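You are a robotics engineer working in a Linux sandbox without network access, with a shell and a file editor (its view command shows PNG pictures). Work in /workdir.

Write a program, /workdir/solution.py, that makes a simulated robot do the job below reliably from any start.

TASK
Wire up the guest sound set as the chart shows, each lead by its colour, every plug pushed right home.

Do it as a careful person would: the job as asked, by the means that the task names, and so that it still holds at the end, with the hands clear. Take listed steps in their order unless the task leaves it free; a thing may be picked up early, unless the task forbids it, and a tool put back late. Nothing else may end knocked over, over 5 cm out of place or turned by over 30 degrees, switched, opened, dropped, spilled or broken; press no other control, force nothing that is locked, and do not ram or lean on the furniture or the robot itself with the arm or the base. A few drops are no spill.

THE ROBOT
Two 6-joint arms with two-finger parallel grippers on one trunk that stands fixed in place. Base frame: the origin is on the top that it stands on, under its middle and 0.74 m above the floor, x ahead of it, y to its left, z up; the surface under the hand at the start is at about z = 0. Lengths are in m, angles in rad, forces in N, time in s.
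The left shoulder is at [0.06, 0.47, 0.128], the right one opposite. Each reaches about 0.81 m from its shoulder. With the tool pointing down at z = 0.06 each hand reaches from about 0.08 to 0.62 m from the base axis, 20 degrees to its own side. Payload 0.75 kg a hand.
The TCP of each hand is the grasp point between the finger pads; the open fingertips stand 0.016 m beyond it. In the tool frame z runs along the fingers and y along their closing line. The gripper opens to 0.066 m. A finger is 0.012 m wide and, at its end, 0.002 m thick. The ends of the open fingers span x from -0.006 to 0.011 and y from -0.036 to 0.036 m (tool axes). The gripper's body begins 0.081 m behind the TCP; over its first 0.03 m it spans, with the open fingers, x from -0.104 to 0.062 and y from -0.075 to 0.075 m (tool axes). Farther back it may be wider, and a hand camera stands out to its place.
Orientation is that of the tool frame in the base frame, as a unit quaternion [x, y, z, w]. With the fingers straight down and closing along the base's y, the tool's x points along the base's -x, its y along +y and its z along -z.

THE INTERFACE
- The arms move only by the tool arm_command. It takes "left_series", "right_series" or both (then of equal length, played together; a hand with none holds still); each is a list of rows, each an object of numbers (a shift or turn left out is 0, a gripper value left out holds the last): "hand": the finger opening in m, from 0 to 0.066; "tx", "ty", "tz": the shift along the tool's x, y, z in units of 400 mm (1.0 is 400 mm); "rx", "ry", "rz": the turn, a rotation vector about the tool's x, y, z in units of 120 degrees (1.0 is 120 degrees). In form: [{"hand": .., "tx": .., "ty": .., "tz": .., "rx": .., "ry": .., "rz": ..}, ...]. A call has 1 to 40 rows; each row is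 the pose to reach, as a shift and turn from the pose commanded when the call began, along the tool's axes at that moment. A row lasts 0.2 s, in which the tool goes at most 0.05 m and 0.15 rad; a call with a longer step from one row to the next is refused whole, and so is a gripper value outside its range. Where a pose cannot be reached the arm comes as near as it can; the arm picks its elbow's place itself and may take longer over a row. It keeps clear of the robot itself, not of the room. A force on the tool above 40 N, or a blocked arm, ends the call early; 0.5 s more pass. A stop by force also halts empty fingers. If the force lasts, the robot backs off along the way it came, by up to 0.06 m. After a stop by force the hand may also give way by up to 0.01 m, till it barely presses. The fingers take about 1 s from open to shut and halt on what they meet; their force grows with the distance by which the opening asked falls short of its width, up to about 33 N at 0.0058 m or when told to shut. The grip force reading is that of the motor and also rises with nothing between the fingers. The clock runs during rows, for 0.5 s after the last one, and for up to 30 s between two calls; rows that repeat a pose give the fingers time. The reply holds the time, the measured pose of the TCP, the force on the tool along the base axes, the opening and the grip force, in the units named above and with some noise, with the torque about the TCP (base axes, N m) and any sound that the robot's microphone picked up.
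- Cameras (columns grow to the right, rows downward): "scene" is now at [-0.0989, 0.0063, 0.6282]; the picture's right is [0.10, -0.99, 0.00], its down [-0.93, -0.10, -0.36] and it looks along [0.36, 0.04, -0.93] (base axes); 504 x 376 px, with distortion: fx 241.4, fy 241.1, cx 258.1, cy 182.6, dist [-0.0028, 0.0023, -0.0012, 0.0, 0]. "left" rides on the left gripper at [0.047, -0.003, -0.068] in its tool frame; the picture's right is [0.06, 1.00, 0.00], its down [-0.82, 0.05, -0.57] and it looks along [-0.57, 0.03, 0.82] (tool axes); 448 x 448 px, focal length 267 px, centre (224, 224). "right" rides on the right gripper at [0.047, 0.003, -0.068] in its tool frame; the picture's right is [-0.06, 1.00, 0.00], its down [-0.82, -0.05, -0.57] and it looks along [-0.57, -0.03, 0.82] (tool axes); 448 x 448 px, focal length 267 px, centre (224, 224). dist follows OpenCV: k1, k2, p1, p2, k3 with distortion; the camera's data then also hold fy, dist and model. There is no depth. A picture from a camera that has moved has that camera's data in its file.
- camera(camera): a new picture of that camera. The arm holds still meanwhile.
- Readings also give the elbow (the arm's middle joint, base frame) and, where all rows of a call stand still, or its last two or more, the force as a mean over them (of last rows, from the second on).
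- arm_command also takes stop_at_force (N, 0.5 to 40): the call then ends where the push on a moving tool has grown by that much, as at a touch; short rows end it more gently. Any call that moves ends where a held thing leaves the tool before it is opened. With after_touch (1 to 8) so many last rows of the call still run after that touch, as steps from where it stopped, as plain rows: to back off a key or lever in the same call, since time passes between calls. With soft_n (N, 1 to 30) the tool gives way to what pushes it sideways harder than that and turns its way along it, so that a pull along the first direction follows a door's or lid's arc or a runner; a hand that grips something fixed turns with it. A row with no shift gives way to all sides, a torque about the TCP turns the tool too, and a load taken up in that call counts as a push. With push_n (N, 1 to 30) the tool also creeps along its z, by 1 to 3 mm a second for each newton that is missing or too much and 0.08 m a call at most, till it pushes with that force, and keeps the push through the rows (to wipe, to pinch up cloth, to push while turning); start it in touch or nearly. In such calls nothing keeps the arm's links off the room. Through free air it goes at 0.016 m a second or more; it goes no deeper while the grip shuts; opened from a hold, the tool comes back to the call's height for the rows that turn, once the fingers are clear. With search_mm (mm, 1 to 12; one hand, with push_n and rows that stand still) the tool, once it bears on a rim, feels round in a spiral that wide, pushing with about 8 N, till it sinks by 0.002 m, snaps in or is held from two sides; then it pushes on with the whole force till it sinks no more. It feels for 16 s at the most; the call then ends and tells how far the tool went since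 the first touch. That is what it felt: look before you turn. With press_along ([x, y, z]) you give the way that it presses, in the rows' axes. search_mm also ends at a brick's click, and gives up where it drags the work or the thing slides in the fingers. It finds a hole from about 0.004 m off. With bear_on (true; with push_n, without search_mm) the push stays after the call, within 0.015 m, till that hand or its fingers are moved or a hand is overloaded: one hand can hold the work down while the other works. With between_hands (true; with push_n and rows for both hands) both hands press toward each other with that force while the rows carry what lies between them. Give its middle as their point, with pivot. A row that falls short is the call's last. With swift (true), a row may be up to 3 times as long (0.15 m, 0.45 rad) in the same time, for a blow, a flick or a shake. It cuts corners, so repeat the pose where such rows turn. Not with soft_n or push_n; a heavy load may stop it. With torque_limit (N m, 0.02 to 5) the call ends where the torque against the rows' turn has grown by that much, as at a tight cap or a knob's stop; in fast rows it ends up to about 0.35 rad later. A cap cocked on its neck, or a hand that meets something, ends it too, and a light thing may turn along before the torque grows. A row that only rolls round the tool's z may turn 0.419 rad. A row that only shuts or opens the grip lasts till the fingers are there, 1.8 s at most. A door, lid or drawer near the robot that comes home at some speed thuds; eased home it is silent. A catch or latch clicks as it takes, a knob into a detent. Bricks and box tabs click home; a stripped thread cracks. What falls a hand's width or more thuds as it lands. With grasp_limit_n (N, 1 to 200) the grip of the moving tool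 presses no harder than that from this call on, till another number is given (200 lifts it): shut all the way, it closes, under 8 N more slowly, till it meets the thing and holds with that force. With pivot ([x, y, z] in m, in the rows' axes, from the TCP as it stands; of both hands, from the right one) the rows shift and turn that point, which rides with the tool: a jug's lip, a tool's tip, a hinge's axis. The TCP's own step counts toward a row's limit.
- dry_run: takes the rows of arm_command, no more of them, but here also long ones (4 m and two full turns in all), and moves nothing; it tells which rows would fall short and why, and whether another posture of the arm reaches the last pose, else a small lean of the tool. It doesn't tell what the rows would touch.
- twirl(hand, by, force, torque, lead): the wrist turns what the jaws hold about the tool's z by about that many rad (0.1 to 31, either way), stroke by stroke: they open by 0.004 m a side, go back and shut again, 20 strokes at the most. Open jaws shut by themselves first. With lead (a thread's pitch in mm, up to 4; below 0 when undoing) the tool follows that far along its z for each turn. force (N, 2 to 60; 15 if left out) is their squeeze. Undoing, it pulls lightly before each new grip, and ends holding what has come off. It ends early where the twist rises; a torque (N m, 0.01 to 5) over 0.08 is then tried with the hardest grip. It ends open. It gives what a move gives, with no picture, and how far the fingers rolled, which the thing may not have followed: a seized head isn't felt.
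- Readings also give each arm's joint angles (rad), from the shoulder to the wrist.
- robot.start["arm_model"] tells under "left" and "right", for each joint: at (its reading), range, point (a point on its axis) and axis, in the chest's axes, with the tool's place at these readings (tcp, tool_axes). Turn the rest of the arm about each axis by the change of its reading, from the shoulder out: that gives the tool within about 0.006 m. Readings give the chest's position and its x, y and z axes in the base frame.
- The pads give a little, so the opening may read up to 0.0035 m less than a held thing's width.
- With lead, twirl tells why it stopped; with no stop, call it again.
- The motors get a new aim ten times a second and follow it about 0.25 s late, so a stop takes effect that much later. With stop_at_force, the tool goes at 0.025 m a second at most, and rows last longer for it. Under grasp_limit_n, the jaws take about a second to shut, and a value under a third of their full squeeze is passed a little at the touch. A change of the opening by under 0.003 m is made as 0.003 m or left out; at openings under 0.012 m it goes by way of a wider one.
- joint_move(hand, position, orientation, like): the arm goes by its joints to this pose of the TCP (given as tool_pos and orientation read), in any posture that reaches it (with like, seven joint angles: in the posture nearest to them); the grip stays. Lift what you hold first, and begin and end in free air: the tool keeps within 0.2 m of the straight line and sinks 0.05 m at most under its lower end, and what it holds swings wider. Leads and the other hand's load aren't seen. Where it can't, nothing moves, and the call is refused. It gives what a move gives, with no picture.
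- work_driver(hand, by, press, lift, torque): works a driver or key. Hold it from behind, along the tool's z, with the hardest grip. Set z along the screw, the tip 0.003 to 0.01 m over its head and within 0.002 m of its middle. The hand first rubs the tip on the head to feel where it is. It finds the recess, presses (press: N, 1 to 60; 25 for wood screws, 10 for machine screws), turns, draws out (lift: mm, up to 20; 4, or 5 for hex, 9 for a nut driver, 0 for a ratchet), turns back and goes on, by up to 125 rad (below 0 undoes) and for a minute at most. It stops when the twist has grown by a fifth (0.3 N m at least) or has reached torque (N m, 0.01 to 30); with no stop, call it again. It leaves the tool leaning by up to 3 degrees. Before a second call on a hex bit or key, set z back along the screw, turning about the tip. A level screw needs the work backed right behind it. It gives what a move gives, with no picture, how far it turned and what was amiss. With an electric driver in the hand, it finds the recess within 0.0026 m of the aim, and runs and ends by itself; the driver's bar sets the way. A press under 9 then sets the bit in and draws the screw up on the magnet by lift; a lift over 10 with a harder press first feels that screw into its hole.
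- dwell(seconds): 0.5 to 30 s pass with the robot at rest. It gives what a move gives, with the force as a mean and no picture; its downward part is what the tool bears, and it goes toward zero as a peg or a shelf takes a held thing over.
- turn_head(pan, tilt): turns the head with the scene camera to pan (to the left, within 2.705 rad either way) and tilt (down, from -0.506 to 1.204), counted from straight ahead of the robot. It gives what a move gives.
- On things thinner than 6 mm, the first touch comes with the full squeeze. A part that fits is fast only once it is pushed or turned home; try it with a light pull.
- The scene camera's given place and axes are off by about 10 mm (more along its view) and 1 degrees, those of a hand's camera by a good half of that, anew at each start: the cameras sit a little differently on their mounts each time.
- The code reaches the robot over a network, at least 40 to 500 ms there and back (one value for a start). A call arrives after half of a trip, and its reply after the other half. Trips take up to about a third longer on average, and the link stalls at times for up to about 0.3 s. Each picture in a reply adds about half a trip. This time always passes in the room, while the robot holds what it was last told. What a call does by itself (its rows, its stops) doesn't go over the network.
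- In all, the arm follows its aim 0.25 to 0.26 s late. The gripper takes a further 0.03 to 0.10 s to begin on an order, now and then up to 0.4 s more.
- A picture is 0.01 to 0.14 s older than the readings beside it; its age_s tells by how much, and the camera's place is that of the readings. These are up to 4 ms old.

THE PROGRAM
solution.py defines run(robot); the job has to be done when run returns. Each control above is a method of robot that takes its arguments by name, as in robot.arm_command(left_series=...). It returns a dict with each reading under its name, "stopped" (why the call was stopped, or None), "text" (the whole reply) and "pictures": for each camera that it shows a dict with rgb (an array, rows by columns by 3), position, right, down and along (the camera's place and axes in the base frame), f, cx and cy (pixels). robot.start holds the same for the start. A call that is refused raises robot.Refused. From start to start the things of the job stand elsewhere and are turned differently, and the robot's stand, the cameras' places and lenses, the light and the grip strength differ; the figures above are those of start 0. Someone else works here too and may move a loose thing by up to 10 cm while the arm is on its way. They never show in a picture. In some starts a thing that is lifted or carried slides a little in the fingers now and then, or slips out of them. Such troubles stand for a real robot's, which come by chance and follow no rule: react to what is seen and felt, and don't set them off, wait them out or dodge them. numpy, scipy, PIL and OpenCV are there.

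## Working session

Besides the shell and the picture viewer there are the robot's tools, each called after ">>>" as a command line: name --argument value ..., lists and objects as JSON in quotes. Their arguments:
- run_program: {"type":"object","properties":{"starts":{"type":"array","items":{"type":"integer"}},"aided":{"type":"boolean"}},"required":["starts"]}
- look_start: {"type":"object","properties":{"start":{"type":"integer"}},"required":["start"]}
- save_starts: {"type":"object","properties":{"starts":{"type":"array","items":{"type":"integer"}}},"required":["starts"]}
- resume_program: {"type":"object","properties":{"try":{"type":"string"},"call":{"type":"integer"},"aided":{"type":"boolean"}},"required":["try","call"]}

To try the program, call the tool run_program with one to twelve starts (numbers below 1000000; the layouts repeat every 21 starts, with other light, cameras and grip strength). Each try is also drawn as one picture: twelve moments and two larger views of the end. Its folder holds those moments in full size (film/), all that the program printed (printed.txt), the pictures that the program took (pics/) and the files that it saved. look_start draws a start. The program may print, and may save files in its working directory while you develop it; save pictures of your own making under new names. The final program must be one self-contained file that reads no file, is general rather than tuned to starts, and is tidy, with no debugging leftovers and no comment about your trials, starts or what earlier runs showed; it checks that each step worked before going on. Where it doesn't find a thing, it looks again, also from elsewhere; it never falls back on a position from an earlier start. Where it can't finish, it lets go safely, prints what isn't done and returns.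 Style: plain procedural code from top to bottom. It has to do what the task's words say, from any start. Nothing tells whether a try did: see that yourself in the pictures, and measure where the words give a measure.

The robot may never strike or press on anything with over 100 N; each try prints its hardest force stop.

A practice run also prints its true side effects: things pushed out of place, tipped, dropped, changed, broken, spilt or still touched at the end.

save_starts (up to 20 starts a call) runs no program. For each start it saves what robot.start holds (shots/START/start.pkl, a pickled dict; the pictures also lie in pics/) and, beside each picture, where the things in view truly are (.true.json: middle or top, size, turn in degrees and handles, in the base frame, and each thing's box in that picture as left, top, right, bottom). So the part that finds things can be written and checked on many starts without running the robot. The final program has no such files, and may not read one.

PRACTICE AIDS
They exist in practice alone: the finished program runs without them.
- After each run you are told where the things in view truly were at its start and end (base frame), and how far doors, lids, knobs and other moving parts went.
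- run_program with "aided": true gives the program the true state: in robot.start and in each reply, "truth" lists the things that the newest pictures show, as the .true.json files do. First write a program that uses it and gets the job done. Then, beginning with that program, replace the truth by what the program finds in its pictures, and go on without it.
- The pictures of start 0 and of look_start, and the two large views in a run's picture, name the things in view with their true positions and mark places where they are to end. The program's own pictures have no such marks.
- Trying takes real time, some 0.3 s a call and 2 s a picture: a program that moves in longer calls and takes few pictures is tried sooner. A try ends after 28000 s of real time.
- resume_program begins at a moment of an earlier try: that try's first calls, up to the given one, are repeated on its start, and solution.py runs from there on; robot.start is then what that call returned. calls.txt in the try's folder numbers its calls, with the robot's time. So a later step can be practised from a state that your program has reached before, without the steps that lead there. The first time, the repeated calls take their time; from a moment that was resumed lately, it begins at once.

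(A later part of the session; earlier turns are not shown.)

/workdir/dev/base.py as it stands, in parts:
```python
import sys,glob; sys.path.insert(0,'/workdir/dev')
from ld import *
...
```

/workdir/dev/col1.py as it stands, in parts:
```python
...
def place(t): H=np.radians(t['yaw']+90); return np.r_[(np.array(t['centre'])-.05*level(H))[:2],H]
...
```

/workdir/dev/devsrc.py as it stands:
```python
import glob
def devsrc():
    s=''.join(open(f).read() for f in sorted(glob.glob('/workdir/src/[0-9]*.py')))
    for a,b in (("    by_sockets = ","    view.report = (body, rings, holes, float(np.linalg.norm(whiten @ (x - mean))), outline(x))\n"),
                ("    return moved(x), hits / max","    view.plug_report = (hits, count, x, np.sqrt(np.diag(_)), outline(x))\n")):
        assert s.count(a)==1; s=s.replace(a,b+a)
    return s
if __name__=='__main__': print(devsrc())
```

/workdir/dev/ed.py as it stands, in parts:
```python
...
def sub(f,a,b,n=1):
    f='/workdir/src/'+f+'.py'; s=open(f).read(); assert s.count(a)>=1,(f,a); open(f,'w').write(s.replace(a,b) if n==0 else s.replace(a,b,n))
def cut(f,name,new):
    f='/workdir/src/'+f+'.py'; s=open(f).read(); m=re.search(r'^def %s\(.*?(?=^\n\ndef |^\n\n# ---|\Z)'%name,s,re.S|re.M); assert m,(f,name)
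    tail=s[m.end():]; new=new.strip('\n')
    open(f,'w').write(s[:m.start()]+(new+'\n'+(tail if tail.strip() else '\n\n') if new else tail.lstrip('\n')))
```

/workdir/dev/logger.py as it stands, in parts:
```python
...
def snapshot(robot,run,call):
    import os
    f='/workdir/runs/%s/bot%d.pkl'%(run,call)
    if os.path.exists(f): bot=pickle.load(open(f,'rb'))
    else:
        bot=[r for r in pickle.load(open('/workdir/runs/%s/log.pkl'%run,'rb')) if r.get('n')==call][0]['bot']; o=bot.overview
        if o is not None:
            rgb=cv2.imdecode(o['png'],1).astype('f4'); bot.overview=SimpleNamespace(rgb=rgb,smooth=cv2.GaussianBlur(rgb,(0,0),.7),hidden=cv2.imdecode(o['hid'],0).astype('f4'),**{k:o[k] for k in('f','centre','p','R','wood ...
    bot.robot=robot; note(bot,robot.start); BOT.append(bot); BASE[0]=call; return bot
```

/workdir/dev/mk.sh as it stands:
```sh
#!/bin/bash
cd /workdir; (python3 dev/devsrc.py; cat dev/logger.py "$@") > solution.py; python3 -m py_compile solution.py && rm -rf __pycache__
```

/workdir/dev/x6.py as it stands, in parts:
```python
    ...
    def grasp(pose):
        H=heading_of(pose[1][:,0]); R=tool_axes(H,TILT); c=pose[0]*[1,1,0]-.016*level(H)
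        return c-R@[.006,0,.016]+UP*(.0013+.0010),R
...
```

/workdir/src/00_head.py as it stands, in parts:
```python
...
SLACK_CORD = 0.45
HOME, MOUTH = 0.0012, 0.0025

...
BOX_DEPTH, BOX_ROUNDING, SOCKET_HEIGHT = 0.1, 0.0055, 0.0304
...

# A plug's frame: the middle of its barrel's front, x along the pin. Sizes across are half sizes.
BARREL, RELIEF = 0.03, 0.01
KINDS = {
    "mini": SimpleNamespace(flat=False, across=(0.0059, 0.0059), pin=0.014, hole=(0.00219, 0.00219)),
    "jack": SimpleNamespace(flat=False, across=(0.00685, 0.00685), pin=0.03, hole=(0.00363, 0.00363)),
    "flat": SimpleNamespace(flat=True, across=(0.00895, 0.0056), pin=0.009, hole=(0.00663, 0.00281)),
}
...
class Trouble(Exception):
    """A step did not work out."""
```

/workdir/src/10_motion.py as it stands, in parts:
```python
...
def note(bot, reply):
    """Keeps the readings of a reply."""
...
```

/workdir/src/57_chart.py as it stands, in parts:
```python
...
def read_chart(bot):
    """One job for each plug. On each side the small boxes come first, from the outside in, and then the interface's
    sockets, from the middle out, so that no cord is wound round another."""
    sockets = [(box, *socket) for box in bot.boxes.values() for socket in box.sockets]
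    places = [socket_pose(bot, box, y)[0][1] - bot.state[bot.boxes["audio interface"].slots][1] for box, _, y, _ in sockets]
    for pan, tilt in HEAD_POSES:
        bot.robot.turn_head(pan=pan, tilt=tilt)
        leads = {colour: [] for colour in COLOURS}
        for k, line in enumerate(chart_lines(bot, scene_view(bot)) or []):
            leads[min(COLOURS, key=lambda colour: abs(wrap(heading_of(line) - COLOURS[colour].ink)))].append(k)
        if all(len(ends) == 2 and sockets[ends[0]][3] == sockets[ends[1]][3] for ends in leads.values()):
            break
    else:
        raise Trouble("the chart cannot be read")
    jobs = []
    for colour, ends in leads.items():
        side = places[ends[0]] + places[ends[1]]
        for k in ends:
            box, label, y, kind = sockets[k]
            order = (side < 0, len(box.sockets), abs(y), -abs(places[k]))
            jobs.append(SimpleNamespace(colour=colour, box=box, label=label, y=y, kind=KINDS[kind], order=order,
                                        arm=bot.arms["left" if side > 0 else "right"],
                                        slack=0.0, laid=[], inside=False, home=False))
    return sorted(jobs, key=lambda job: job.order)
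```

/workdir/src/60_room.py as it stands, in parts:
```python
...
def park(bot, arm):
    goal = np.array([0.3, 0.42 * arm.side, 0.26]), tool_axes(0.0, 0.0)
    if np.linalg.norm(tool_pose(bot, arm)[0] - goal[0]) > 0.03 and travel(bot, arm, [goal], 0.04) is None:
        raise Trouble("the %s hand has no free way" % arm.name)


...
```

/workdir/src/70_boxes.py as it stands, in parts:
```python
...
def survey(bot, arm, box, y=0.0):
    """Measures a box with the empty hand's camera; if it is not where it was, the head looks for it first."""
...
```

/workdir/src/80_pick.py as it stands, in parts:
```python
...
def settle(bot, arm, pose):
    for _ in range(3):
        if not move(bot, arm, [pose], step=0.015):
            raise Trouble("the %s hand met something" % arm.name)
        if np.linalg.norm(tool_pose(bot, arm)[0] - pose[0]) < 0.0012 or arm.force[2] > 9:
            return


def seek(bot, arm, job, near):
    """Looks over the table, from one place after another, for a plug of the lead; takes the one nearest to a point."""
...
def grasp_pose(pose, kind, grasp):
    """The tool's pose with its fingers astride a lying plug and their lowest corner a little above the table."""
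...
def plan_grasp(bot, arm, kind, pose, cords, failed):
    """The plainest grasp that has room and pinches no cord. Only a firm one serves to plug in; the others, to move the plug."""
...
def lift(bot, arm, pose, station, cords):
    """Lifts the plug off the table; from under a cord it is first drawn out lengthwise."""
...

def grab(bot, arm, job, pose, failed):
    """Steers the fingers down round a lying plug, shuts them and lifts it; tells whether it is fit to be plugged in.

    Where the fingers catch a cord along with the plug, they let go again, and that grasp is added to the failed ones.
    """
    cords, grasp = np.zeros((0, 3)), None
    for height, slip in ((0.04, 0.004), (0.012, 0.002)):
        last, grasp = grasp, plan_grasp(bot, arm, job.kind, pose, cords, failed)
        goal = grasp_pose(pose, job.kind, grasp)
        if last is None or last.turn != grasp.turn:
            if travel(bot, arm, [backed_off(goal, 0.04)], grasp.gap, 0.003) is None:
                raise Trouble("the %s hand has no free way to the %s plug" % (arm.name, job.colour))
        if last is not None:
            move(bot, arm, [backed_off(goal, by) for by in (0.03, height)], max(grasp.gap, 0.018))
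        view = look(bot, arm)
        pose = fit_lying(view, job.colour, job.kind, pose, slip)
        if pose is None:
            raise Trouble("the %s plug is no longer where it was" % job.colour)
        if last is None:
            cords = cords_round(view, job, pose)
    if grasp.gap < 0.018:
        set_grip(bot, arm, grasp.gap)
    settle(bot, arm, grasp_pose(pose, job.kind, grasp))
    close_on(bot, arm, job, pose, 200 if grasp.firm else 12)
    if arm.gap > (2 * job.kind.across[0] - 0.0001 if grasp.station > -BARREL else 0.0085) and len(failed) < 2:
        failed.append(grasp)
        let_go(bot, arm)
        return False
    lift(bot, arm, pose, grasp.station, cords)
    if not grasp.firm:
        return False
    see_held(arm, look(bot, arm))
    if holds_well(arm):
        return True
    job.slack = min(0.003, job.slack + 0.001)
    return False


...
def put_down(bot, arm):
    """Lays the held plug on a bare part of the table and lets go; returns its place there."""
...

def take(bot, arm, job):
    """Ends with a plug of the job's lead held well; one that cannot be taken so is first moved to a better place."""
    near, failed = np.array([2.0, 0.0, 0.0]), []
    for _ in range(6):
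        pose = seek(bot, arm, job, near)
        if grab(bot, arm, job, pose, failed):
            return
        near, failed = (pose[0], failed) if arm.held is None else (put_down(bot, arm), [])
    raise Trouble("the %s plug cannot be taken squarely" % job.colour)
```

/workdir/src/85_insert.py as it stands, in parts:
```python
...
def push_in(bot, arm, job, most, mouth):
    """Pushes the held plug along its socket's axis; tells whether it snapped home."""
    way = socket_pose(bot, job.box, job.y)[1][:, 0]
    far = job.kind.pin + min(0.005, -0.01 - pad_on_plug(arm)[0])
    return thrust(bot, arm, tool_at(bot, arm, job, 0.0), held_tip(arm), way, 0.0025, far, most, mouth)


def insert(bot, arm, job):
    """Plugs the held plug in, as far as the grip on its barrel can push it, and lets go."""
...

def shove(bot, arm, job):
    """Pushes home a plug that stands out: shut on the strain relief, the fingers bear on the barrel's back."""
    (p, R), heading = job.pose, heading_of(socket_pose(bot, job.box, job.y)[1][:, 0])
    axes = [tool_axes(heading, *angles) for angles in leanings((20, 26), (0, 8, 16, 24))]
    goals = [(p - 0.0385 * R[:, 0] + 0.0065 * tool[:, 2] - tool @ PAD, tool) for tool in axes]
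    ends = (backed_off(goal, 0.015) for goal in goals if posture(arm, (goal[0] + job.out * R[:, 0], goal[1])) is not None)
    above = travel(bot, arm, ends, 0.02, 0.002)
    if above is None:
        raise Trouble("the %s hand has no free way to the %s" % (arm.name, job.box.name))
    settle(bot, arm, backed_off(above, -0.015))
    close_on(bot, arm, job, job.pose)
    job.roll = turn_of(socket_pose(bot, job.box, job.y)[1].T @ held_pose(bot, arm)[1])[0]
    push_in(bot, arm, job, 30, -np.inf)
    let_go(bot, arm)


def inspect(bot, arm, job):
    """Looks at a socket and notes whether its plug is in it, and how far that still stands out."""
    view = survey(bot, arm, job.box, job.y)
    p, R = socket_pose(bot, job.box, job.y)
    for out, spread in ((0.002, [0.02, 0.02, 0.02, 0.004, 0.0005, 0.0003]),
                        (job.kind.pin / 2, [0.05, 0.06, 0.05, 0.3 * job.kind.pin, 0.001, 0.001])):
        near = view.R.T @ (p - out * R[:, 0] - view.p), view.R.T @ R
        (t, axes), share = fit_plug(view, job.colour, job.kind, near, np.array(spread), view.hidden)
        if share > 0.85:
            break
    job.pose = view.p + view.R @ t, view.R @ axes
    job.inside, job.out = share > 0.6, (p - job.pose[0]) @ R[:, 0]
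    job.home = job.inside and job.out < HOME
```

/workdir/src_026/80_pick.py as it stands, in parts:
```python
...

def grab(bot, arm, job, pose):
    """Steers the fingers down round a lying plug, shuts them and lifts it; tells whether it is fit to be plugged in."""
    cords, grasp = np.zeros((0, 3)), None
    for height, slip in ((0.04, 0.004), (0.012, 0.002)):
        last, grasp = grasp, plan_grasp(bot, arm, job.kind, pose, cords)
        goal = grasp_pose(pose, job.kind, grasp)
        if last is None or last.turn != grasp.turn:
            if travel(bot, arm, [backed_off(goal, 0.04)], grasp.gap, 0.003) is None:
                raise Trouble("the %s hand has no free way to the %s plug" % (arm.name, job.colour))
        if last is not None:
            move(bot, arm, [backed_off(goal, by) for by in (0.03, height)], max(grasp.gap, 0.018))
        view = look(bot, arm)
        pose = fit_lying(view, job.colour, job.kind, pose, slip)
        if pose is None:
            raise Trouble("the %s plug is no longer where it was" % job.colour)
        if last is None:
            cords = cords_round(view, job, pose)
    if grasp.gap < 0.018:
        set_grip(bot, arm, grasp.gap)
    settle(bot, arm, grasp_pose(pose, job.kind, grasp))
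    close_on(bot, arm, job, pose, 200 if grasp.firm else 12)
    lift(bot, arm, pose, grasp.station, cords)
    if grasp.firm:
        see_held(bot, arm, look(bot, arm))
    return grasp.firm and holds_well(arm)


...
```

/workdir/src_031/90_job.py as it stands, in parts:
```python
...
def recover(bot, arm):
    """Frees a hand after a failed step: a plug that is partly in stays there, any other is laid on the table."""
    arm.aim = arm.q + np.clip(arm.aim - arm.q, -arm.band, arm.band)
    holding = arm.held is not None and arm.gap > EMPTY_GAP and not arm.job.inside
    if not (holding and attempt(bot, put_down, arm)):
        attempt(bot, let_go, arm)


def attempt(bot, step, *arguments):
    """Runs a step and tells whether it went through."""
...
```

View /workdir/view/m.png

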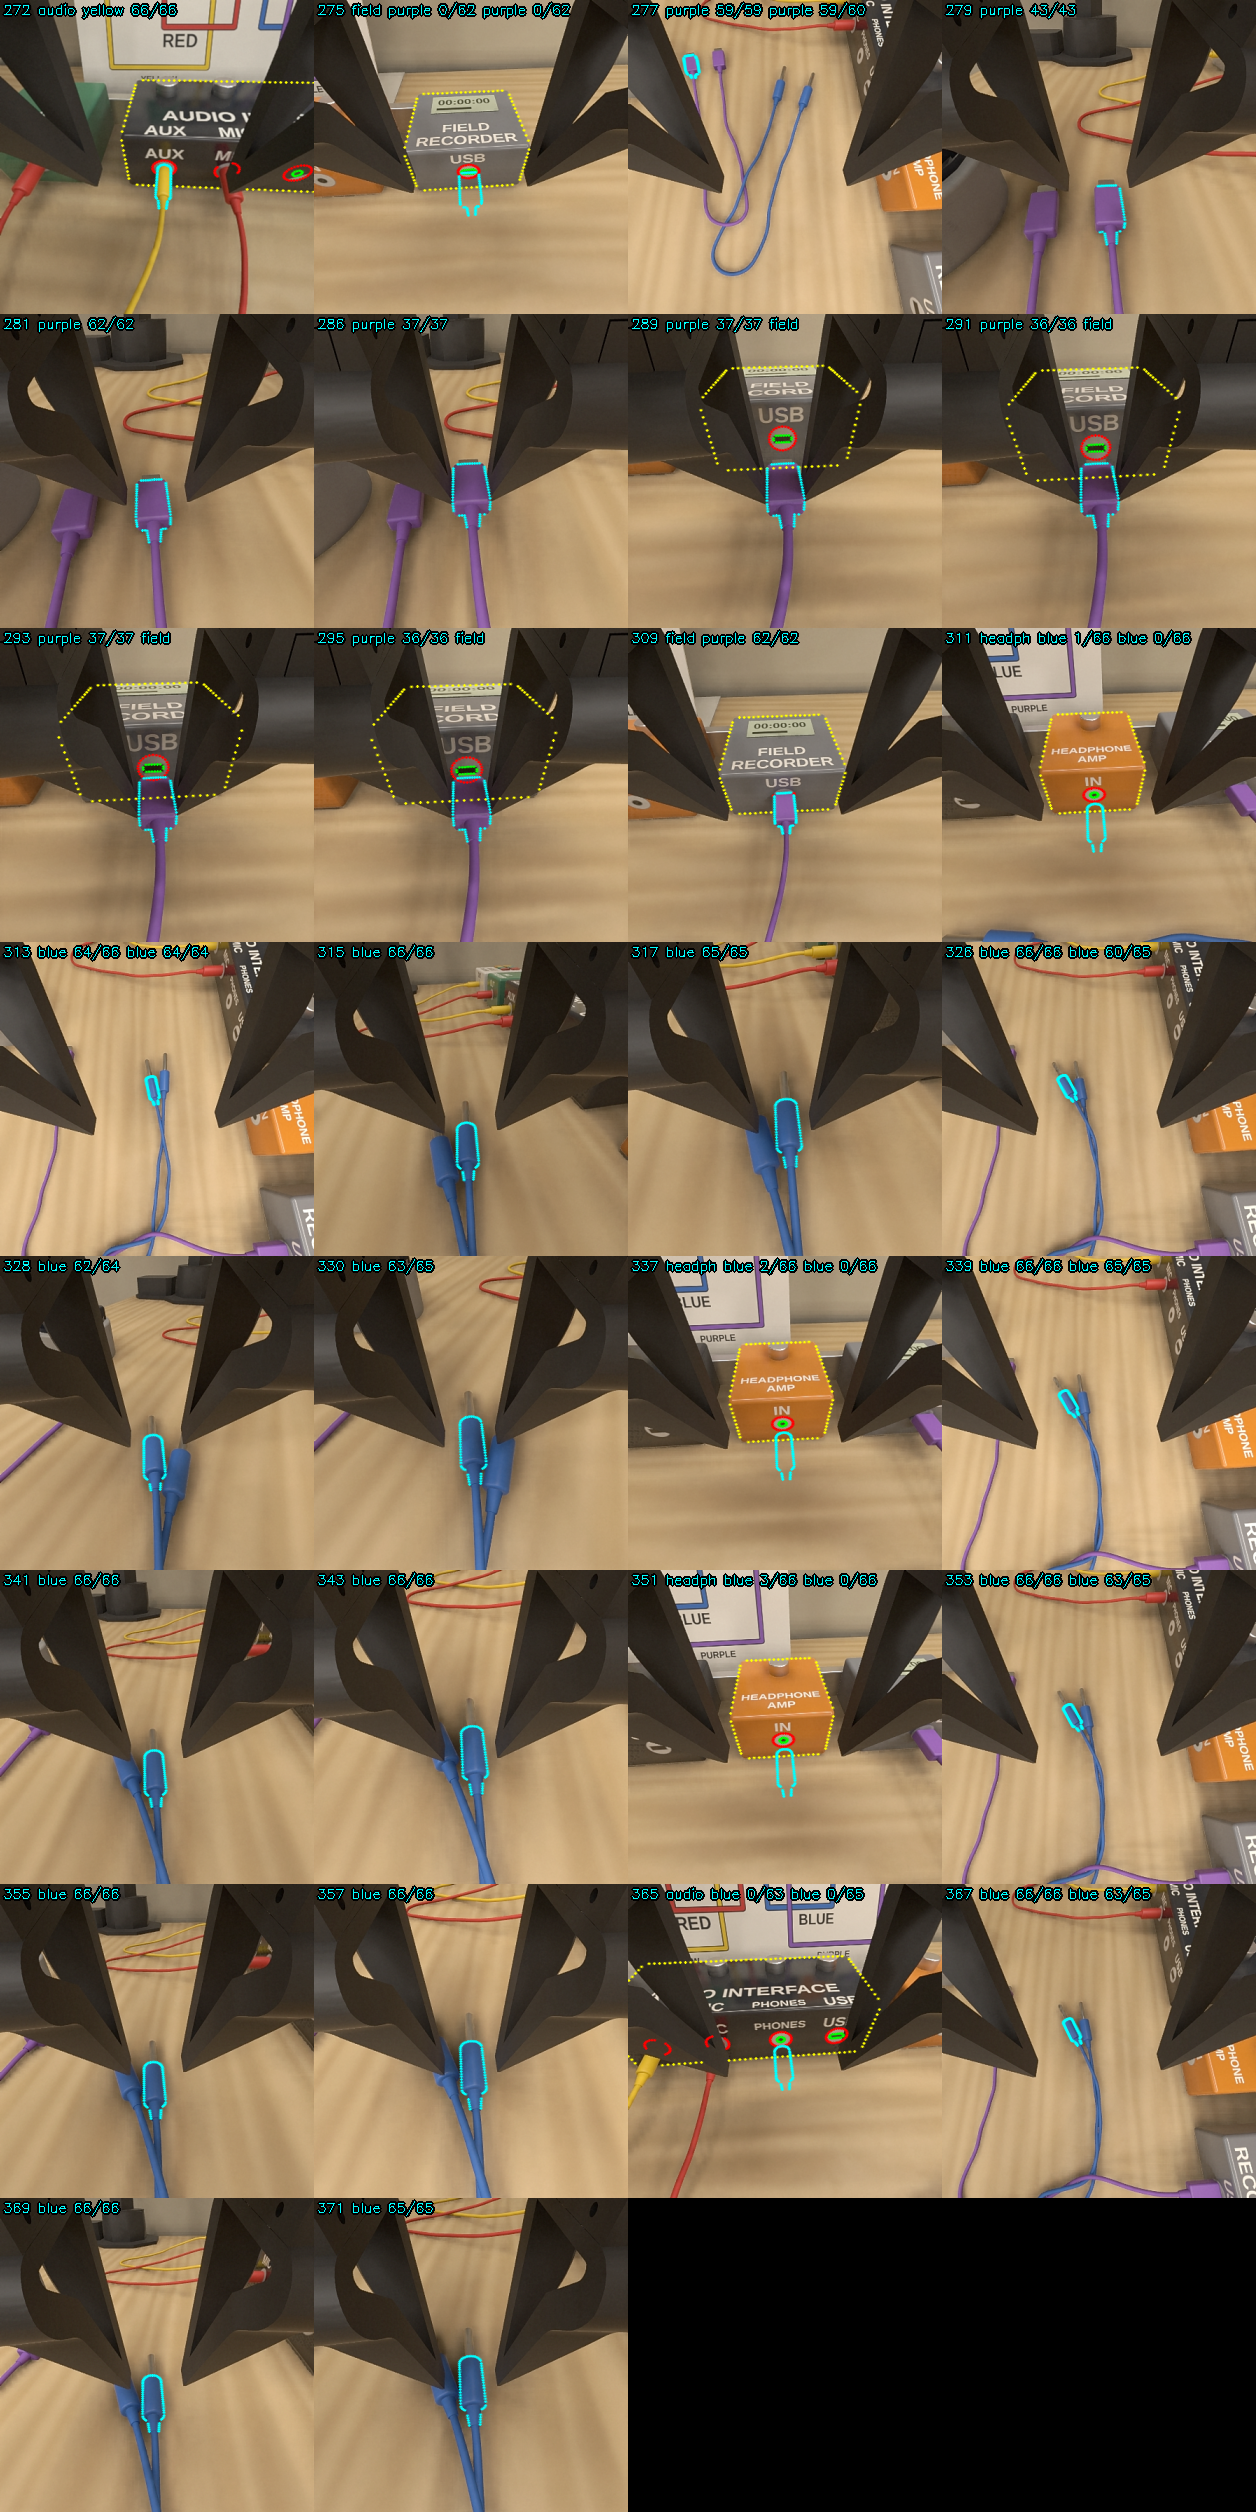

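```bash
cd /workdir; cp -r src src_034; cat > /tmp/e.py <<'E'
import sys; sys.path.insert(0,'/workdir/dev')
from ed import *
sub('00_head','HOME, MOUTH = 0.0012, 0.0025','MOUTH = 0.0025')
sub('00_head',"Sizes across are half sizes.","Sizes across are half sizes.\n# home: how far the barrel may seem to stand off its box when the plug is right in.")
sub('00_head','hole=(0.00219, 0.00219))','hole=(0.00219, 0.00219), home=0.0006)')
sub('00_head','hole=(0.00363, 0.00363))','hole=(0.00363, 0.00363), home=0.0007)')
sub('00_head','hole=(0.00663, 0.00281))','hole=(0.00663, 0.00281), home=0.001)')
sub('57_chart','slack=0.0, laid=[], inside','slack=0.0, laid=[], failed=[], shoves=0, inside')
sub('85_insert','job.out < HOME','job.out < job.kind.home + 0.0003 * min(2, job.shoves)')
sub('85_insert','''    push_in(bot, arm, job, 30, -np.inf)
''','''    push_in(bot, arm, job, 30, -np.inf)
    job.shoves += 1
''')
sub('80_pick','def grab(bot, arm, job, pose, failed):','def grab(bot, arm, job, pose):')
sub('80_pick','''    Where the fingers catch a cord along with the plug, they let go again, and that grasp is added to the failed ones.''',
'''    Where the fingers catch a cord along with the plug, they let go again. A grasp counts as failed till the plug is up.''')
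sub('80_pick','plan_grasp(bot, arm, job.kind, pose, cords, failed)','plan_grasp(bot, arm, job.kind, pose, cords, job.failed)')
sub('80_pick','''        if pose is None:
            raise Trouble("the %s plug is no longer where it was" % job.colour)
''','''        if pose is None or pose[0][2] > 0.75 * SOCKET_HEIGHT:
            raise Trouble("no loose %s plug lies where one was seen" % job.colour)
''')
sub('80_pick','''    settle(bot, arm, grasp_pose(pose, job.kind, grasp))
''','''    job.failed.append(grasp)
    settle(bot, arm, grasp_pose(pose, job.kind, grasp))
''')
sub('80_pick','''len(failed) < 2:
        failed.append(grasp)
''','''len(job.failed) < 3:
''')
sub('80_pick','''    lift(bot, arm, pose, grasp.station, cords)
''','''    lift(bot, arm, pose, grasp.station, cords)
    job.failed.clear()
''')
cut('80_pick','take','''
def take(bot, arm, job):
    """Ends with a plug of the job's lead held well; one that cannot be taken so is first moved to a better place.

    A cord may have drawn aside the box that has the lead's other end, so that box is measured anew.
    """
    for other in bot.jobs:
        if other.inside and other.colour == job.colour and other.arm is arm:
            survey(bot, arm, other.box, other.y)
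    near = np.array([2.0, 0.0, 0.0])
    for _ in range(6):
        pose = seek(bot, arm, job, near)
        if grab(bot, arm, job, pose):
            return
        near = pose[0] if arm.held is None else put_down(bot, arm)
    raise Trouble("the %s plug cannot be taken squarely" % job.colour)
''')
sub('90_job','''        shove(bot, arm, job)
        inspect(bot, arm, job)
''','''        shove(bot, arm, job)
        inspect(bot, arm, job)
        if job.inside and not job.home:
            # The arm on the socket's own side can push harder.
            job.arm = bot.arms["left" if job.pose[0][1] > 0 else "right"]
''')
E
python3 /tmp/e.py; python3 dev/lint.py; sed -n '/^def grab/,/^def clear/p' src/80_pick.py; tail -c 300 src/80_pick.py | cat -A | tail -5
python3 - <<'E'
s=open('/workdir/dev/logger.py').read()
s=s.replace("    bot.robot=robot; note(bot,robot.start)","    for j in bot.jobs: j.kind=[k for k in KINDS.values() if k.pin==j.kind.pin][0]; j.__dict__.setdefault('failed',[]); j.__dict__.setdefault('shoves',0)\n    bot.robot=robot; note(bot,robot.start)")
open('/workdir/dev/logger.py','w').write(s)
E
cat > /tmp/r1.py <<'E'
RUN,CALL='034_start2437',210
def go(bot,job):
    for _ in range(3):
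        if not attempt(bot, connect, job): recover(bot, job.arm)
        elif job.home: break
def STEP(bot):
    for j in bot.jobs[:3]: j.inside=j.home=True
    for j in [bot.jobs[3]]+bot.jobs[:3]: go(bot,j)
    park(bot,bot.arms['left']); bot.robot.camera(camera='scene')
E
dev/mk.sh dev/r.py /tmp/r1.py
```

```text
unused top ['run']
attrs never read {None}
lines 1524 longest 128 over130 0
def grab(bot, arm, job, pose):
    """Steers the fingers down round a lying plug, shuts them and lifts it; tells whether it is fit to be plugged in.

    Where the fingers catch a cord along with the plug, they let go again. A grasp counts as failed till the plug is up.
    """
    cords, grasp = np.zeros((0, 3)), None
    for height, slip in ((0.04, 0.004), (0.012, 0.002)):
        last, grasp = grasp, plan_grasp(bot, arm, job.kind, pose, cords, job.failed)
        goal = grasp_pose(pose, job.kind, grasp)
        if last is None or last.turn != grasp.turn:
            if travel(bot, arm, [backed_off(goal, 0.04)], grasp.gap, 0.003) is None:
                raise Trouble("the %s hand has no free way to the %s plug" % (arm.name, job.colour))
        if last is not None:
            move(bot, arm, [backed_off(goal, by) for by in (0.03, height)], max(grasp.gap, 0.018))
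        view = look(bot, arm)
        pose = fit_lying(view, job.colour, job.kind, pose, slip)
        if pose is None or pose[0][2] > 0.75 * SOCKET_HEIGHT:
            raise Trouble("no loose %s plug lies where one was seen" % job.colour)
        if last is None:
            cords = cords_round(view, job, pose)
    if grasp.gap < 0.018:
        set_grip(bot, arm, grasp.gap)
    job.failed.append(grasp)
    settle(bot, arm, grasp_pose(pose, job.kind, grasp))
    close_on(bot, arm, job, pose, 200 if grasp.firm else 12)
    if arm.gap > (2 * job.kind.across[0] - 0.0001 if grasp.station > -BARREL else 0.0085) and len(job.failed) < 3:
        let_go(bot, arm)
        return False
    lift(bot, arm, pose, grasp.station, cords)
    job.failed.clear()
    if not grasp.firm:
        return False
    see_held(arm, look(bot, arm))
    if holds_well(arm):
        return True
    job.slack = min(0.003, job.slack + 0.001)
    return False


def clear_spots(bot, arm, kind, near):
            return$
        near = pose[0] if arm.held is None else put_down(bot, arm)$
    raise Trouble("the %s plug cannot be taken squarely" % job.colour)$
$
$
```

>>> resume_program --try "034_start2437" --call 210

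```text
start 2437: the program ran to its end; ended at 422 s after 56 calls; force stops 0; side effects: none; picture: runs/035_start2437/film.png
truly, at the start (base frame, m): yellow lead middle [0.225, 0.295, 0.003]; yellow plug middle [0.145, 0.176, 0.006], turned 155.0 degrees; yellow plug middle [0.183, 0.158, 0.006], turned 155.0 degrees; red lead middle [0.288, 0.298, 0.035]; red plug middle [0.233, 0.164, 0.007], turned 171.0 degrees; red plug middle [0.275, 0.158, 0.007], turned 171.0 degrees; blue lead middle [0.17, -0.26, 0.003]; blue plug middle [0.238, -0.124, 0.007], turned -35.0 degrees; blue plug middle [0.273, -0.148, 0.007], turned -35.0 degrees; purple lead middle [0.084, -0.223, 0.003]; purple plug middle [0.103, -0.083, 0.006], turned -16.0 degrees; purple plug middle [0.143, -0.094, 0.006], turned -16.0 degrees; headphone amp middle [0.368, -0.179, 0.037], turned -91.0 degrees; mic preamp middle [0.367, 0.203, 0.037], turned -95.0 degrees; audio interface middle [0.38, 0.01, 0.039], turned -90.0 degrees; wiring chart middle [0.542, 0.01, 0.139], turned -90.0 degrees
truly, at the end (base frame, m): yellow lead middle [0.179, 0.188, 0.014]; yellow plug middle [0.318, 0.095, 0.03], turned -90.0 degrees; yellow plug middle [0.307, 0.301, 0.03], turned -73.0 degrees; red lead middle [0.204, 0.175, 0.018]; red plug middle [0.326, 0.04, 0.03], turned -90.0 degrees; red plug middle [0.326, 0.202, 0.03], turned -90.0 degrees; blue lead middle [0.17, -0.26, 0.003]; blue plug middle [0.238, -0.124, 0.007], turned -35.0 degrees; blue plug middle [0.273, -0.148, 0.007], turned -35.0 degrees; purple lead middle [0.084, -0.223, 0.003]; purple plug middle [0.103, -0.083, 0.006], turned -16.0 degrees; purple plug middle [0.143, -0.094, 0.006], turned -16.0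 degrees; jingle player middle [0.367, 0.319, 0.032], turned -74.0 degrees; field recorder middle [0.381, -0.315, 0.031], turned -90.0 degrees; mic preamp middle [0.381, 0.202, 0.037], turned -90.0 degrees; headphone amp middle [0.381, -0.179, 0.037], turned -90.0 degrees
```

```bash
cd /workdir && ls && wc -l src/*.py && cat dev/mk.sh && cat dev/story.sh
```

```text
dev
pics
runs
shots
solution.py
src
src_024
src_026
src_031
src_034
start0
view
   63 src/00_head.py
  231 src/10_motion.py
  182 src/20_edges.py
   42 src/30_fingers.py
  101 src/40_world.py
  127 src/50_plugs.py
   57 src/55_scene.py
   56 src/57_chart.py
  126 src/60_room.py
   89 src/70_boxes.py
  252 src/80_pick.py
  128 src/85_insert.py
   70 src/90_job.py
 1524 total
#!/bin/bash
cd /workdir; (python3 dev/devsrc.py; cat dev/logger.py "$@") > solution.py; python3 -m py_compile solution.py && rm -rf __pycache__
#!/bin/bash
cd /workdir; for d in runs/$1_*; do echo == $d $(cat $d/printed.txt) puts $(grep -c PUT $d/dbg.txt) pinch $(grep -c PINCH $d/dbg.txt); grep -E "TROUBLE|SHOVE|STOP|NO ROUTE|THRUST F|REFUSED|CRASH|see_box.*False" $d/dbg.txt | cut -c1-130 | grep -v "hand on something"; done
```

```bash
cd /workdir && cat src/00_head.py src/10_motion.py src/90_job.py
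```

```text
"""Wires up the guest sound set: four leads, eight plugs, each steered home by the hand's camera."""

from itertools import product
from types import SimpleNamespace

import cv2
import numpy as np
from scipy.spatial.transform import Rotation

UP = np.array([0.0, 0.0, 1.0])
JOINTS = [0, 1, 3, 4, 5, 6]
DEAD_BAND = np.array([0.0062, 0.0098, 0.0068, 0.0026, 0.0017, 0.0056])
STIFFNESS = np.array([80.0, 200.0, 220.0, 42.0, 60.0, 20.0])
FINGER = np.array([[-0.0161, 0.0046, -0.03], [0.0007, 0.0, 0.016], [0.011, 0.0, 0.016], [0.0181, 0.0171, -0.02]])
PAD = np.array([0.006, 0.0, 0.016])
TRAVEL_HEIGHTS = {False: (0.09, 0.13, 0.2), True: (0.06, 0.085, 0.12)}
ELBOW_ROOM = 0.105
HEAD_POSES = ((0.0, 1.08), (0.15, 0.95), (-0.15, 1.18), (-0.1, 0.85))
# Where a hand looks for plugs: so far before the interface, so far to its own side, and its heading in degrees.
LOOKOUTS = ((0.11, 0.22, -90), (0.2, 0.18, 10), (0.2, 0.05, -10), (0.05, 0.1, -130),
            (0.1, 0.1, 70), (0.11, -0.02, -90), (0.2, -0.15, -20))
EMPTY_GAP = 0.002
HARDEST = 33.0
SLACK_CORD = 0.45
MOUTH = 0.0025

# A box's frame: the middle of its front's lower edge, x into the box. Sockets are (label, y, kind).
BOX_DEPTH, BOX_ROUNDING, SOCKET_HEIGHT = 0.1, 0.0055, 0.0304
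BOXES = {
    "jingle player": dict(paint="grey", push=12, width=0.11, height=0.0603, ring=0.00955, sockets=[("OUT", 0.0, "mini")]),
    "mic preamp": dict(paint="green", push=12, width=0.09, height=0.063, ring=0.01015, sockets=[("OUT", 0.0, "jack")]),
    "audio interface": dict(paint="black", push=22, width=0.24, height=0.067, ring=0.01035, sockets=[
        ("AUX", 0.085, "mini"), ("MIC", 0.03, "jack"), ("PHONES", -0.03, "jack"), ("USB", -0.085, "flat")]),
    "headphone amp": dict(paint="orange", push=12, width=0.09, height=0.0635, ring=0.00995, sockets=[("IN", 0.0, "jack")]),
    "field recorder": dict(paint="grey", push=12, width=0.11, height=0.061, ring=0.01002, sockets=[("USB", 0.0, "flat")]),
}

# Where the chart draws the sockets, if its green panel is at -1 and its orange one at 1.
CHART_SOCKETS = (-1.67, -1.0, -0.45, -0.16, 0.15, 0.43, 1.0, 1.67)

# A plug's frame: the middle of its barrel's front, x along the pin. Sizes across are half sizes.
# home: how far the barrel may seem to stand off its box when the plug is right in.
BARREL, RELIEF = 0.03, 0.01
KINDS = {
    "mini": SimpleNamespace(flat=False, across=(0.0059, 0.0059), pin=0.014, hole=(0.00219, 0.00219), home=0.0006),
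    "jack": SimpleNamespace(flat=False, across=(0.00685, 0.00685), pin=0.03, hole=(0.00363, 0.00363), home=0.0007),
    "flat": SimpleNamespace(flat=True, across=(0.00895, 0.0056), pin=0.009, hole=(0.00663, 0.00281), home=0.001),
}

# hue: the way from the table's colour in (log red/green, log blue/green); tint: weights that bring the colour out;
# ink: the angle of that way, from the paper's colour, for its line on the chart.
COLOURS = {
    "red": SimpleNamespace(hue=(1.05, 0.24), tint=(1.0, -1.2, 0.0), ink=-0.03),
    "yellow": SimpleNamespace(hue=(0.0, -1.0), tint=(0.0, 1.0, -1.2), ink=-1.3),
    "blue": SimpleNamespace(hue=(-0.9, 0.87), tint=(-1.0, 0.0, 1.0), ink=1.98),
    "purple": SimpleNamespace(hue=(0.55, 1.34), tint=(0.0, -1.0, 1.0), ink=1.12),
}


class Trouble(Exception):
    """A step did not work out."""


# ---------------------------------------------------------------- arms

def turn(vector):
    return cv2.Rodrigues(np.asarray(vector, float))[0]


def turn_of(matrix):
    return Rotation.from_matrix(matrix).as_rotvec()


def unit(vector):
    return vector / np.linalg.norm(vector, axis=-1, keepdims=True)


def level(heading):
    return np.array([np.cos(heading), np.sin(heading), 0.0])


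def heading_of(vector):
    return np.arctan2(vector[1], vector[0])


def wrap(angle):
    return (angle + np.pi) % (2 * np.pi) - np.pi


def tool_axes(heading, tilt, lean=0.0):
    """Fingers down, tipped forward by tilt; lean moves the wrist to the right of the heading."""
    ahead, side = level(heading), level(heading + np.pi / 2)
    z = np.sin(tilt) * ahead - np.cos(tilt) * UP
    return turn(ahead * lean) @ np.column_stack([np.cross(side, z), side, z])


def new_arm(bot, name):
    model, chest = bot.robot.start["arm_model"][name], np.array(bot.robot.start["chest position"])
    return SimpleNamespace(
        name=name, side=1 if name == "left" else -1, band=DEAD_BAND, held=None, job=None, mount=None, wood=None, seen_at=None,
        slots=np.arange(6) + (0 if name == "left" else 6),
        at=np.array(model["at"])[JOINTS], range=np.array(model["range"])[JOINTS],
        point=np.array(model["point"])[JOINTS] + chest, axis=unit(np.array(model["axis"])[JOINTS]),
        tcp=np.array(model["tcp"]) + chest,
        axes=Rotation.from_matrix(np.array(model["tool_axes"]).T).as_matrix())


def note(bot, reply):
    """Keeps the readings of a reply."""
    for arm in bot.arms.values():
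        if arm.name + "_tool_pos" in reply:
            arm.q = np.array(reply[arm.name + "_joint angles"])[JOINTS]
            arm.p = np.array(reply[arm.name + "_tool_pos"])
            arm.R = Rotation.from_quat(reply[arm.name + "_orientation"]).as_matrix()
            arm.gap = reply[arm.name + "_finger_gap"]
            arm.force = np.array(reply[arm.name + "_contact_force"])
    bot.heard = str(reply.get("heard"))
    return reply


def forward(arm, q):
    """Tool place, tool axes, Jacobian and the joints' places at these joint angles."""
    R, t = np.eye(3), np.zeros(3)
    axes, points = np.empty((6, 3)), np.empty((6, 3))
    for i in range(6):
        axes[i], points[i] = R @ arm.axis[i], R @ arm.point[i] + t
        step = turn(axes[i] * (q[i] - arm.at[i]))
        R, t = step @ R, step @ (t - points[i]) + points[i]
    p = R @ arm.tcp + t
    return p, R @ arm.axes, np.vstack([np.cross(axes, p - points).T, axes.T]), points


def true_joints(bot, arm):
    return arm.q + bot.state[arm.slots]


def tool_pose(bot, arm):
    return forward(arm, true_joints(bot, arm))[:2]


def inverse(arm, p, R, q):
    """Joint angles near q for a pose, or None."""
    q = q.copy()
    for _ in range(30):
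        here, axes, jacobian, _ = forward(arm, q)
        miss = np.r_[p - here, turn_of(R @ axes.T)]
        if np.abs(miss).max() < 2e-5:
            return q if np.all((q > arm.range[:, 0] + 0.02) & (q < arm.range[:, 1] - 0.02)) else None
        step = np.linalg.solve(jacobian.T @ jacobian + 1e-6 * np.eye(6), jacobian.T @ miss)
        q += step / max(1.0, np.abs(step).max() / 0.4)
    return None


def sag(arm, q):
    """How far the motors' aims must lie off the joint angles to bear the arm's weight."""
    _, _, jacobian, points = forward(arm, q)
    axes = jacobian[3:].T
    lever = lambda joint, place: np.cross(axes[joint], place - points[joint])[2]
    hand = points[5]
    return np.array([0.0, 0.045 * lever(1, (points[2] + 2 * hand) / 3), 0.028 * lever(2, hand), 0.0, 0.0, 0.0])


def joint_path(arm, q, poses, step=0.035, wait=0):
    """Joint angles, one set a row, along straight lines through the poses; None if out of reach."""
    p0, R0 = forward(arm, q)[:2]
    path = []
    for p, R in poses:
        swing = turn_of(R @ R0.T)
        count = int(max(1, np.ceil(np.linalg.norm(p - p0) / step), np.ceil(np.linalg.norm(swing) / 0.11)))
        for k in range(1, count + 1):
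            last, q = q, inverse(arm, p0 + (p - p0) * k / count, turn(swing * k / count) @ R0, q)
            if q is None or np.abs(q - last).max() > 0.7:
                return None
            path.append(q)
        path += [q] * wait * (count > 1 and p is not poses[-1][0])
        p0, R0 = p, R
    return path


def row_to(origin, pose, grip):
    offset = origin[1].T @ (pose[0] - origin[0]) / 0.4
    swing = turn_of(origin[1].T @ pose[1]) / np.radians(120)
    row = dict(zip(("tx", "ty", "tz", "rx", "ry", "rz"), map(float, np.r_[offset, swing])))
    return row if grip is None else {**row, "hand": float(grip)}


def command(bot, arm, rows, **options):
    return note(bot, bot.robot.arm_command(**{arm.name + "_series": rows}, **options))


def drive(bot, arm, aims, grip=None, **options):
    """Takes the motors' aims through these joint angles; tells whether nothing stopped the arm."""
    pose_of = lambda q: forward(arm, q + sag(arm, q))[:2]
    last, origin, rows = arm.aim, pose_of(arm.aim), []
    for aim in aims:
        before, after = pose_of(last), pose_of(aim)
        if np.linalg.norm(after[0] - before[0]) > 0.048 or np.linalg.norm(turn_of(after[1] @ before[1].T)) > 0.145:
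            rows.append(row_to(origin, pose_of((last + aim) / 2), grip))
        rows.append(row_to(origin, after, grip))
        last = aim
    stopped = command(bot, arm, rows + rows[-1:], **options)["stopped"]
    arm.aim = arm.q if stopped else last
    return not stopped


def follow(bot, arm, path, grip, **options):
    """Plays a joint path. Each joint's aim leads it by the dead band of its friction, which is learnt on the way."""
    for first in range(0, len(path), 18):
        before = q = arm.q
        old = np.clip(arm.aim - q, -arm.band, arm.band)
        lead, aims = old, []
        for goal in np.array(path[first:first + 18]) - bot.state[arm.slots]:
            lead = np.where(np.abs(goal - q) > 0.0006, arm.band * np.sign(goal - q), lead)
            aims.append(goal + lead)
            q = goal
        if not drive(bot, arm, aims, grip, **options):
            return False
        if np.abs(q - before).max() < 0.08 and np.linalg.norm(arm.force) < 8:
            learnt = arm.band + 0.35 * (q - arm.q) * np.sign(lead) * (lead * old < 0)
            arm.band = np.clip(learnt, 0.7 * DEAD_BAND, 1.7 * DEAD_BAND)
        stuck = np.abs(arm.q - before) < 0.0008
        arm.aim = arm.q + np.clip(lead + np.where(stuck, q - arm.q, 0.0), -arm.band, arm.band)
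    return True


def move(bot, arm, poses, grip=None, step=0.035, wait=0, **options):
    """Goes along straight lines through the poses; tells whether nothing stopped it."""
    path = joint_path(arm, true_joints(bot, arm), poses, step, wait)
    if path is None:
        raise Trouble("a pose is out of the %s arm's reach" % arm.name)
    return follow(bot, arm, path, grip, **options)


def shift(bot, arm, by, **options):
    p, R = tool_pose(bot, arm)
    return move(bot, arm, [(p + by, R)], **options)


def set_grip(bot, arm, opening, force=200):
    command(bot, arm, [{"hand": float(opening)}], grasp_limit_n=force)


def spiral(arm, jacobian, way):
    """Changes of the motors' aims that take the tool round the line of its way, a little outward and back in."""
    angle = np.linspace(0, 6 * np.pi, 36)[:, None]
    shifts = 0.0018 * np.sin(angle / 6) * (np.cos(angle) * np.cross(way, UP) + np.sin(angle) * UP)
    turns = np.linalg.solve(jacobian, np.c_[shifts, 0 * shifts].T).T
    return turns + arm.band * np.clip(np.gradient(turns, axis=0) / 0.0004, -1, 1)


def relax(bot, arm, way):
    """Takes the strain of a push off the joints; tells whether something snapped meanwhile.

    Near its limit the robot may drop its aim by itself, so a short step back first shows whether it still pushes.
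    """
    strain, heard = arm.aim - arm.q, ""
    if np.abs(strain).max() > 0.11:
        drive(bot, arm, [arm.aim - 0.15 * strain])
        heard = bot.heard
        if arm.force @ way > -7 and np.abs(arm.aim - arm.q).max() > 0.05:
            arm.aim = arm.aim - strain
    drive(bot, arm, np.linspace(arm.aim, arm.q, 4)[1:])
    return "snap" in heard + bot.heard


def thrust(bot, arm, start, point, way, stride, far, most, mouth=-np.inf):
    """Pushes a point of the tool (tool frame) along a way that begins at a pose; tells whether something snapped.

    It ends at a snap, after going so far, or where the most force gets no farther. If it is held up before the
    mouth of a hole, it pushes lightly and feels round for it. The soft joints are aimed at the straight line,
    each strained by just its share of the force, so that the hand does not push sideways.
    """
    def come():
        p, R = tool_pose(bot, arm)
        return (p + R @ point - start[0] - start[1] @ point) @ way

    done, force, snapped = come(), 0.0, False
    for _ in range(40):
        q = inverse(arm, start[0] + (done + stride) * way, start[1], true_joints(bot, arm))
        if q is None:
            break
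        jacobian = forward(arm, q)[2]
        strain = jacobian.T @ np.r_[way, np.cross(start[1] @ point, way)] * force / STIFFNESS
        leads = [arm.band * np.clip(2 * np.linalg.solve(jacobian, np.r_[way, 0.0, 0.0, 0.0]), -1, 1)]
        if done < mouth and force > 2.5:
            leads = spiral(arm, jacobian, way)
        free = drive(bot, arm, q - bot.state[arm.slots] + strain + leads)
        last, done, snapped = done, come(), "snap" in bot.heard
        force = max(0.0, force + 3 * (last + stride - done) / stride)
        if snapped or not free or done > far or force > (8 if done < mouth else most) or np.linalg.norm(arm.force) > HARDEST:
            break
    return relax(bot, arm, way) or snapped


# ---------------------------------------------------------------- the job

def connect(bot, job):
    """Does whatever one socket still needs, and ends with a look at it."""
    arm = job.arm
    for other in bot.arms.values():
        if other is not arm:
            park(bot, other)
    if arm.mount is None:
        calibrate_hand(bot, arm)
    inspect(bot, arm, job)
    if not job.home and not is_seated(bot, job.box):
        seat(bot, arm, job.box)
        inspect(bot, arm, job)
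    if not job.inside:
        take(bot, arm, job)
        insert(bot, arm, job)
        inspect(bot, arm, job)
    if job.inside and not job.home:
        shove(bot, arm, job)
        inspect(bot, arm, job)
        if job.inside and not job.home:
            # The arm on the socket's own side can push harder.
            job.arm = bot.arms["left" if job.pose[0][1] > 0 else "right"]


def recover(bot, arm):
    """Frees a hand after a failed step: a plug that is partly in stays there, any other is laid on the table."""
    arm.aim = arm.q + np.clip(arm.aim - arm.q, -arm.band, arm.band)
    holding = arm.held is not None and arm.gap > EMPTY_GAP and not arm.job.inside
    if not (holding and attempt(bot, put_down, arm)):
        attempt(bot, let_go, arm)


def attempt(bot, step, *arguments):
    """Runs a step and tells whether it went through."""
    try:
        step(bot, *arguments)
    except (Trouble, bot.robot.Refused) as trouble:
        bot.trouble = str(trouble)
        return False
    return True


def run(robot):
    bot = new_bot(robot)
    for _ in range(3):
        if attempt(bot, prepare):
            break
        for arm in bot.arms.values():
            recover(bot, arm)
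    for _ in range(4):
        all_in = all(job.home for job in bot.jobs)
        for job in bot.jobs:
            for _ in range(3):
                if not attempt(bot, connect, job):
                    recover(bot, job.arm)
                elif job.home:
                    break
        if all_in and all(job.home for job in bot.jobs):
            break
    for arm in bot.arms.values():
        if not attempt(bot, park, arm):
            recover(bot, arm)
            attempt(bot, park, arm)
    if not bot.jobs:
        print("Not done: nothing is wired, since %s." % bot.trouble)
    for job in bot.jobs:
        if not job.home:
            print("Not done: the %s plug is not home in the %s's %s socket." % (job.colour, job.box.name, job.label))
```

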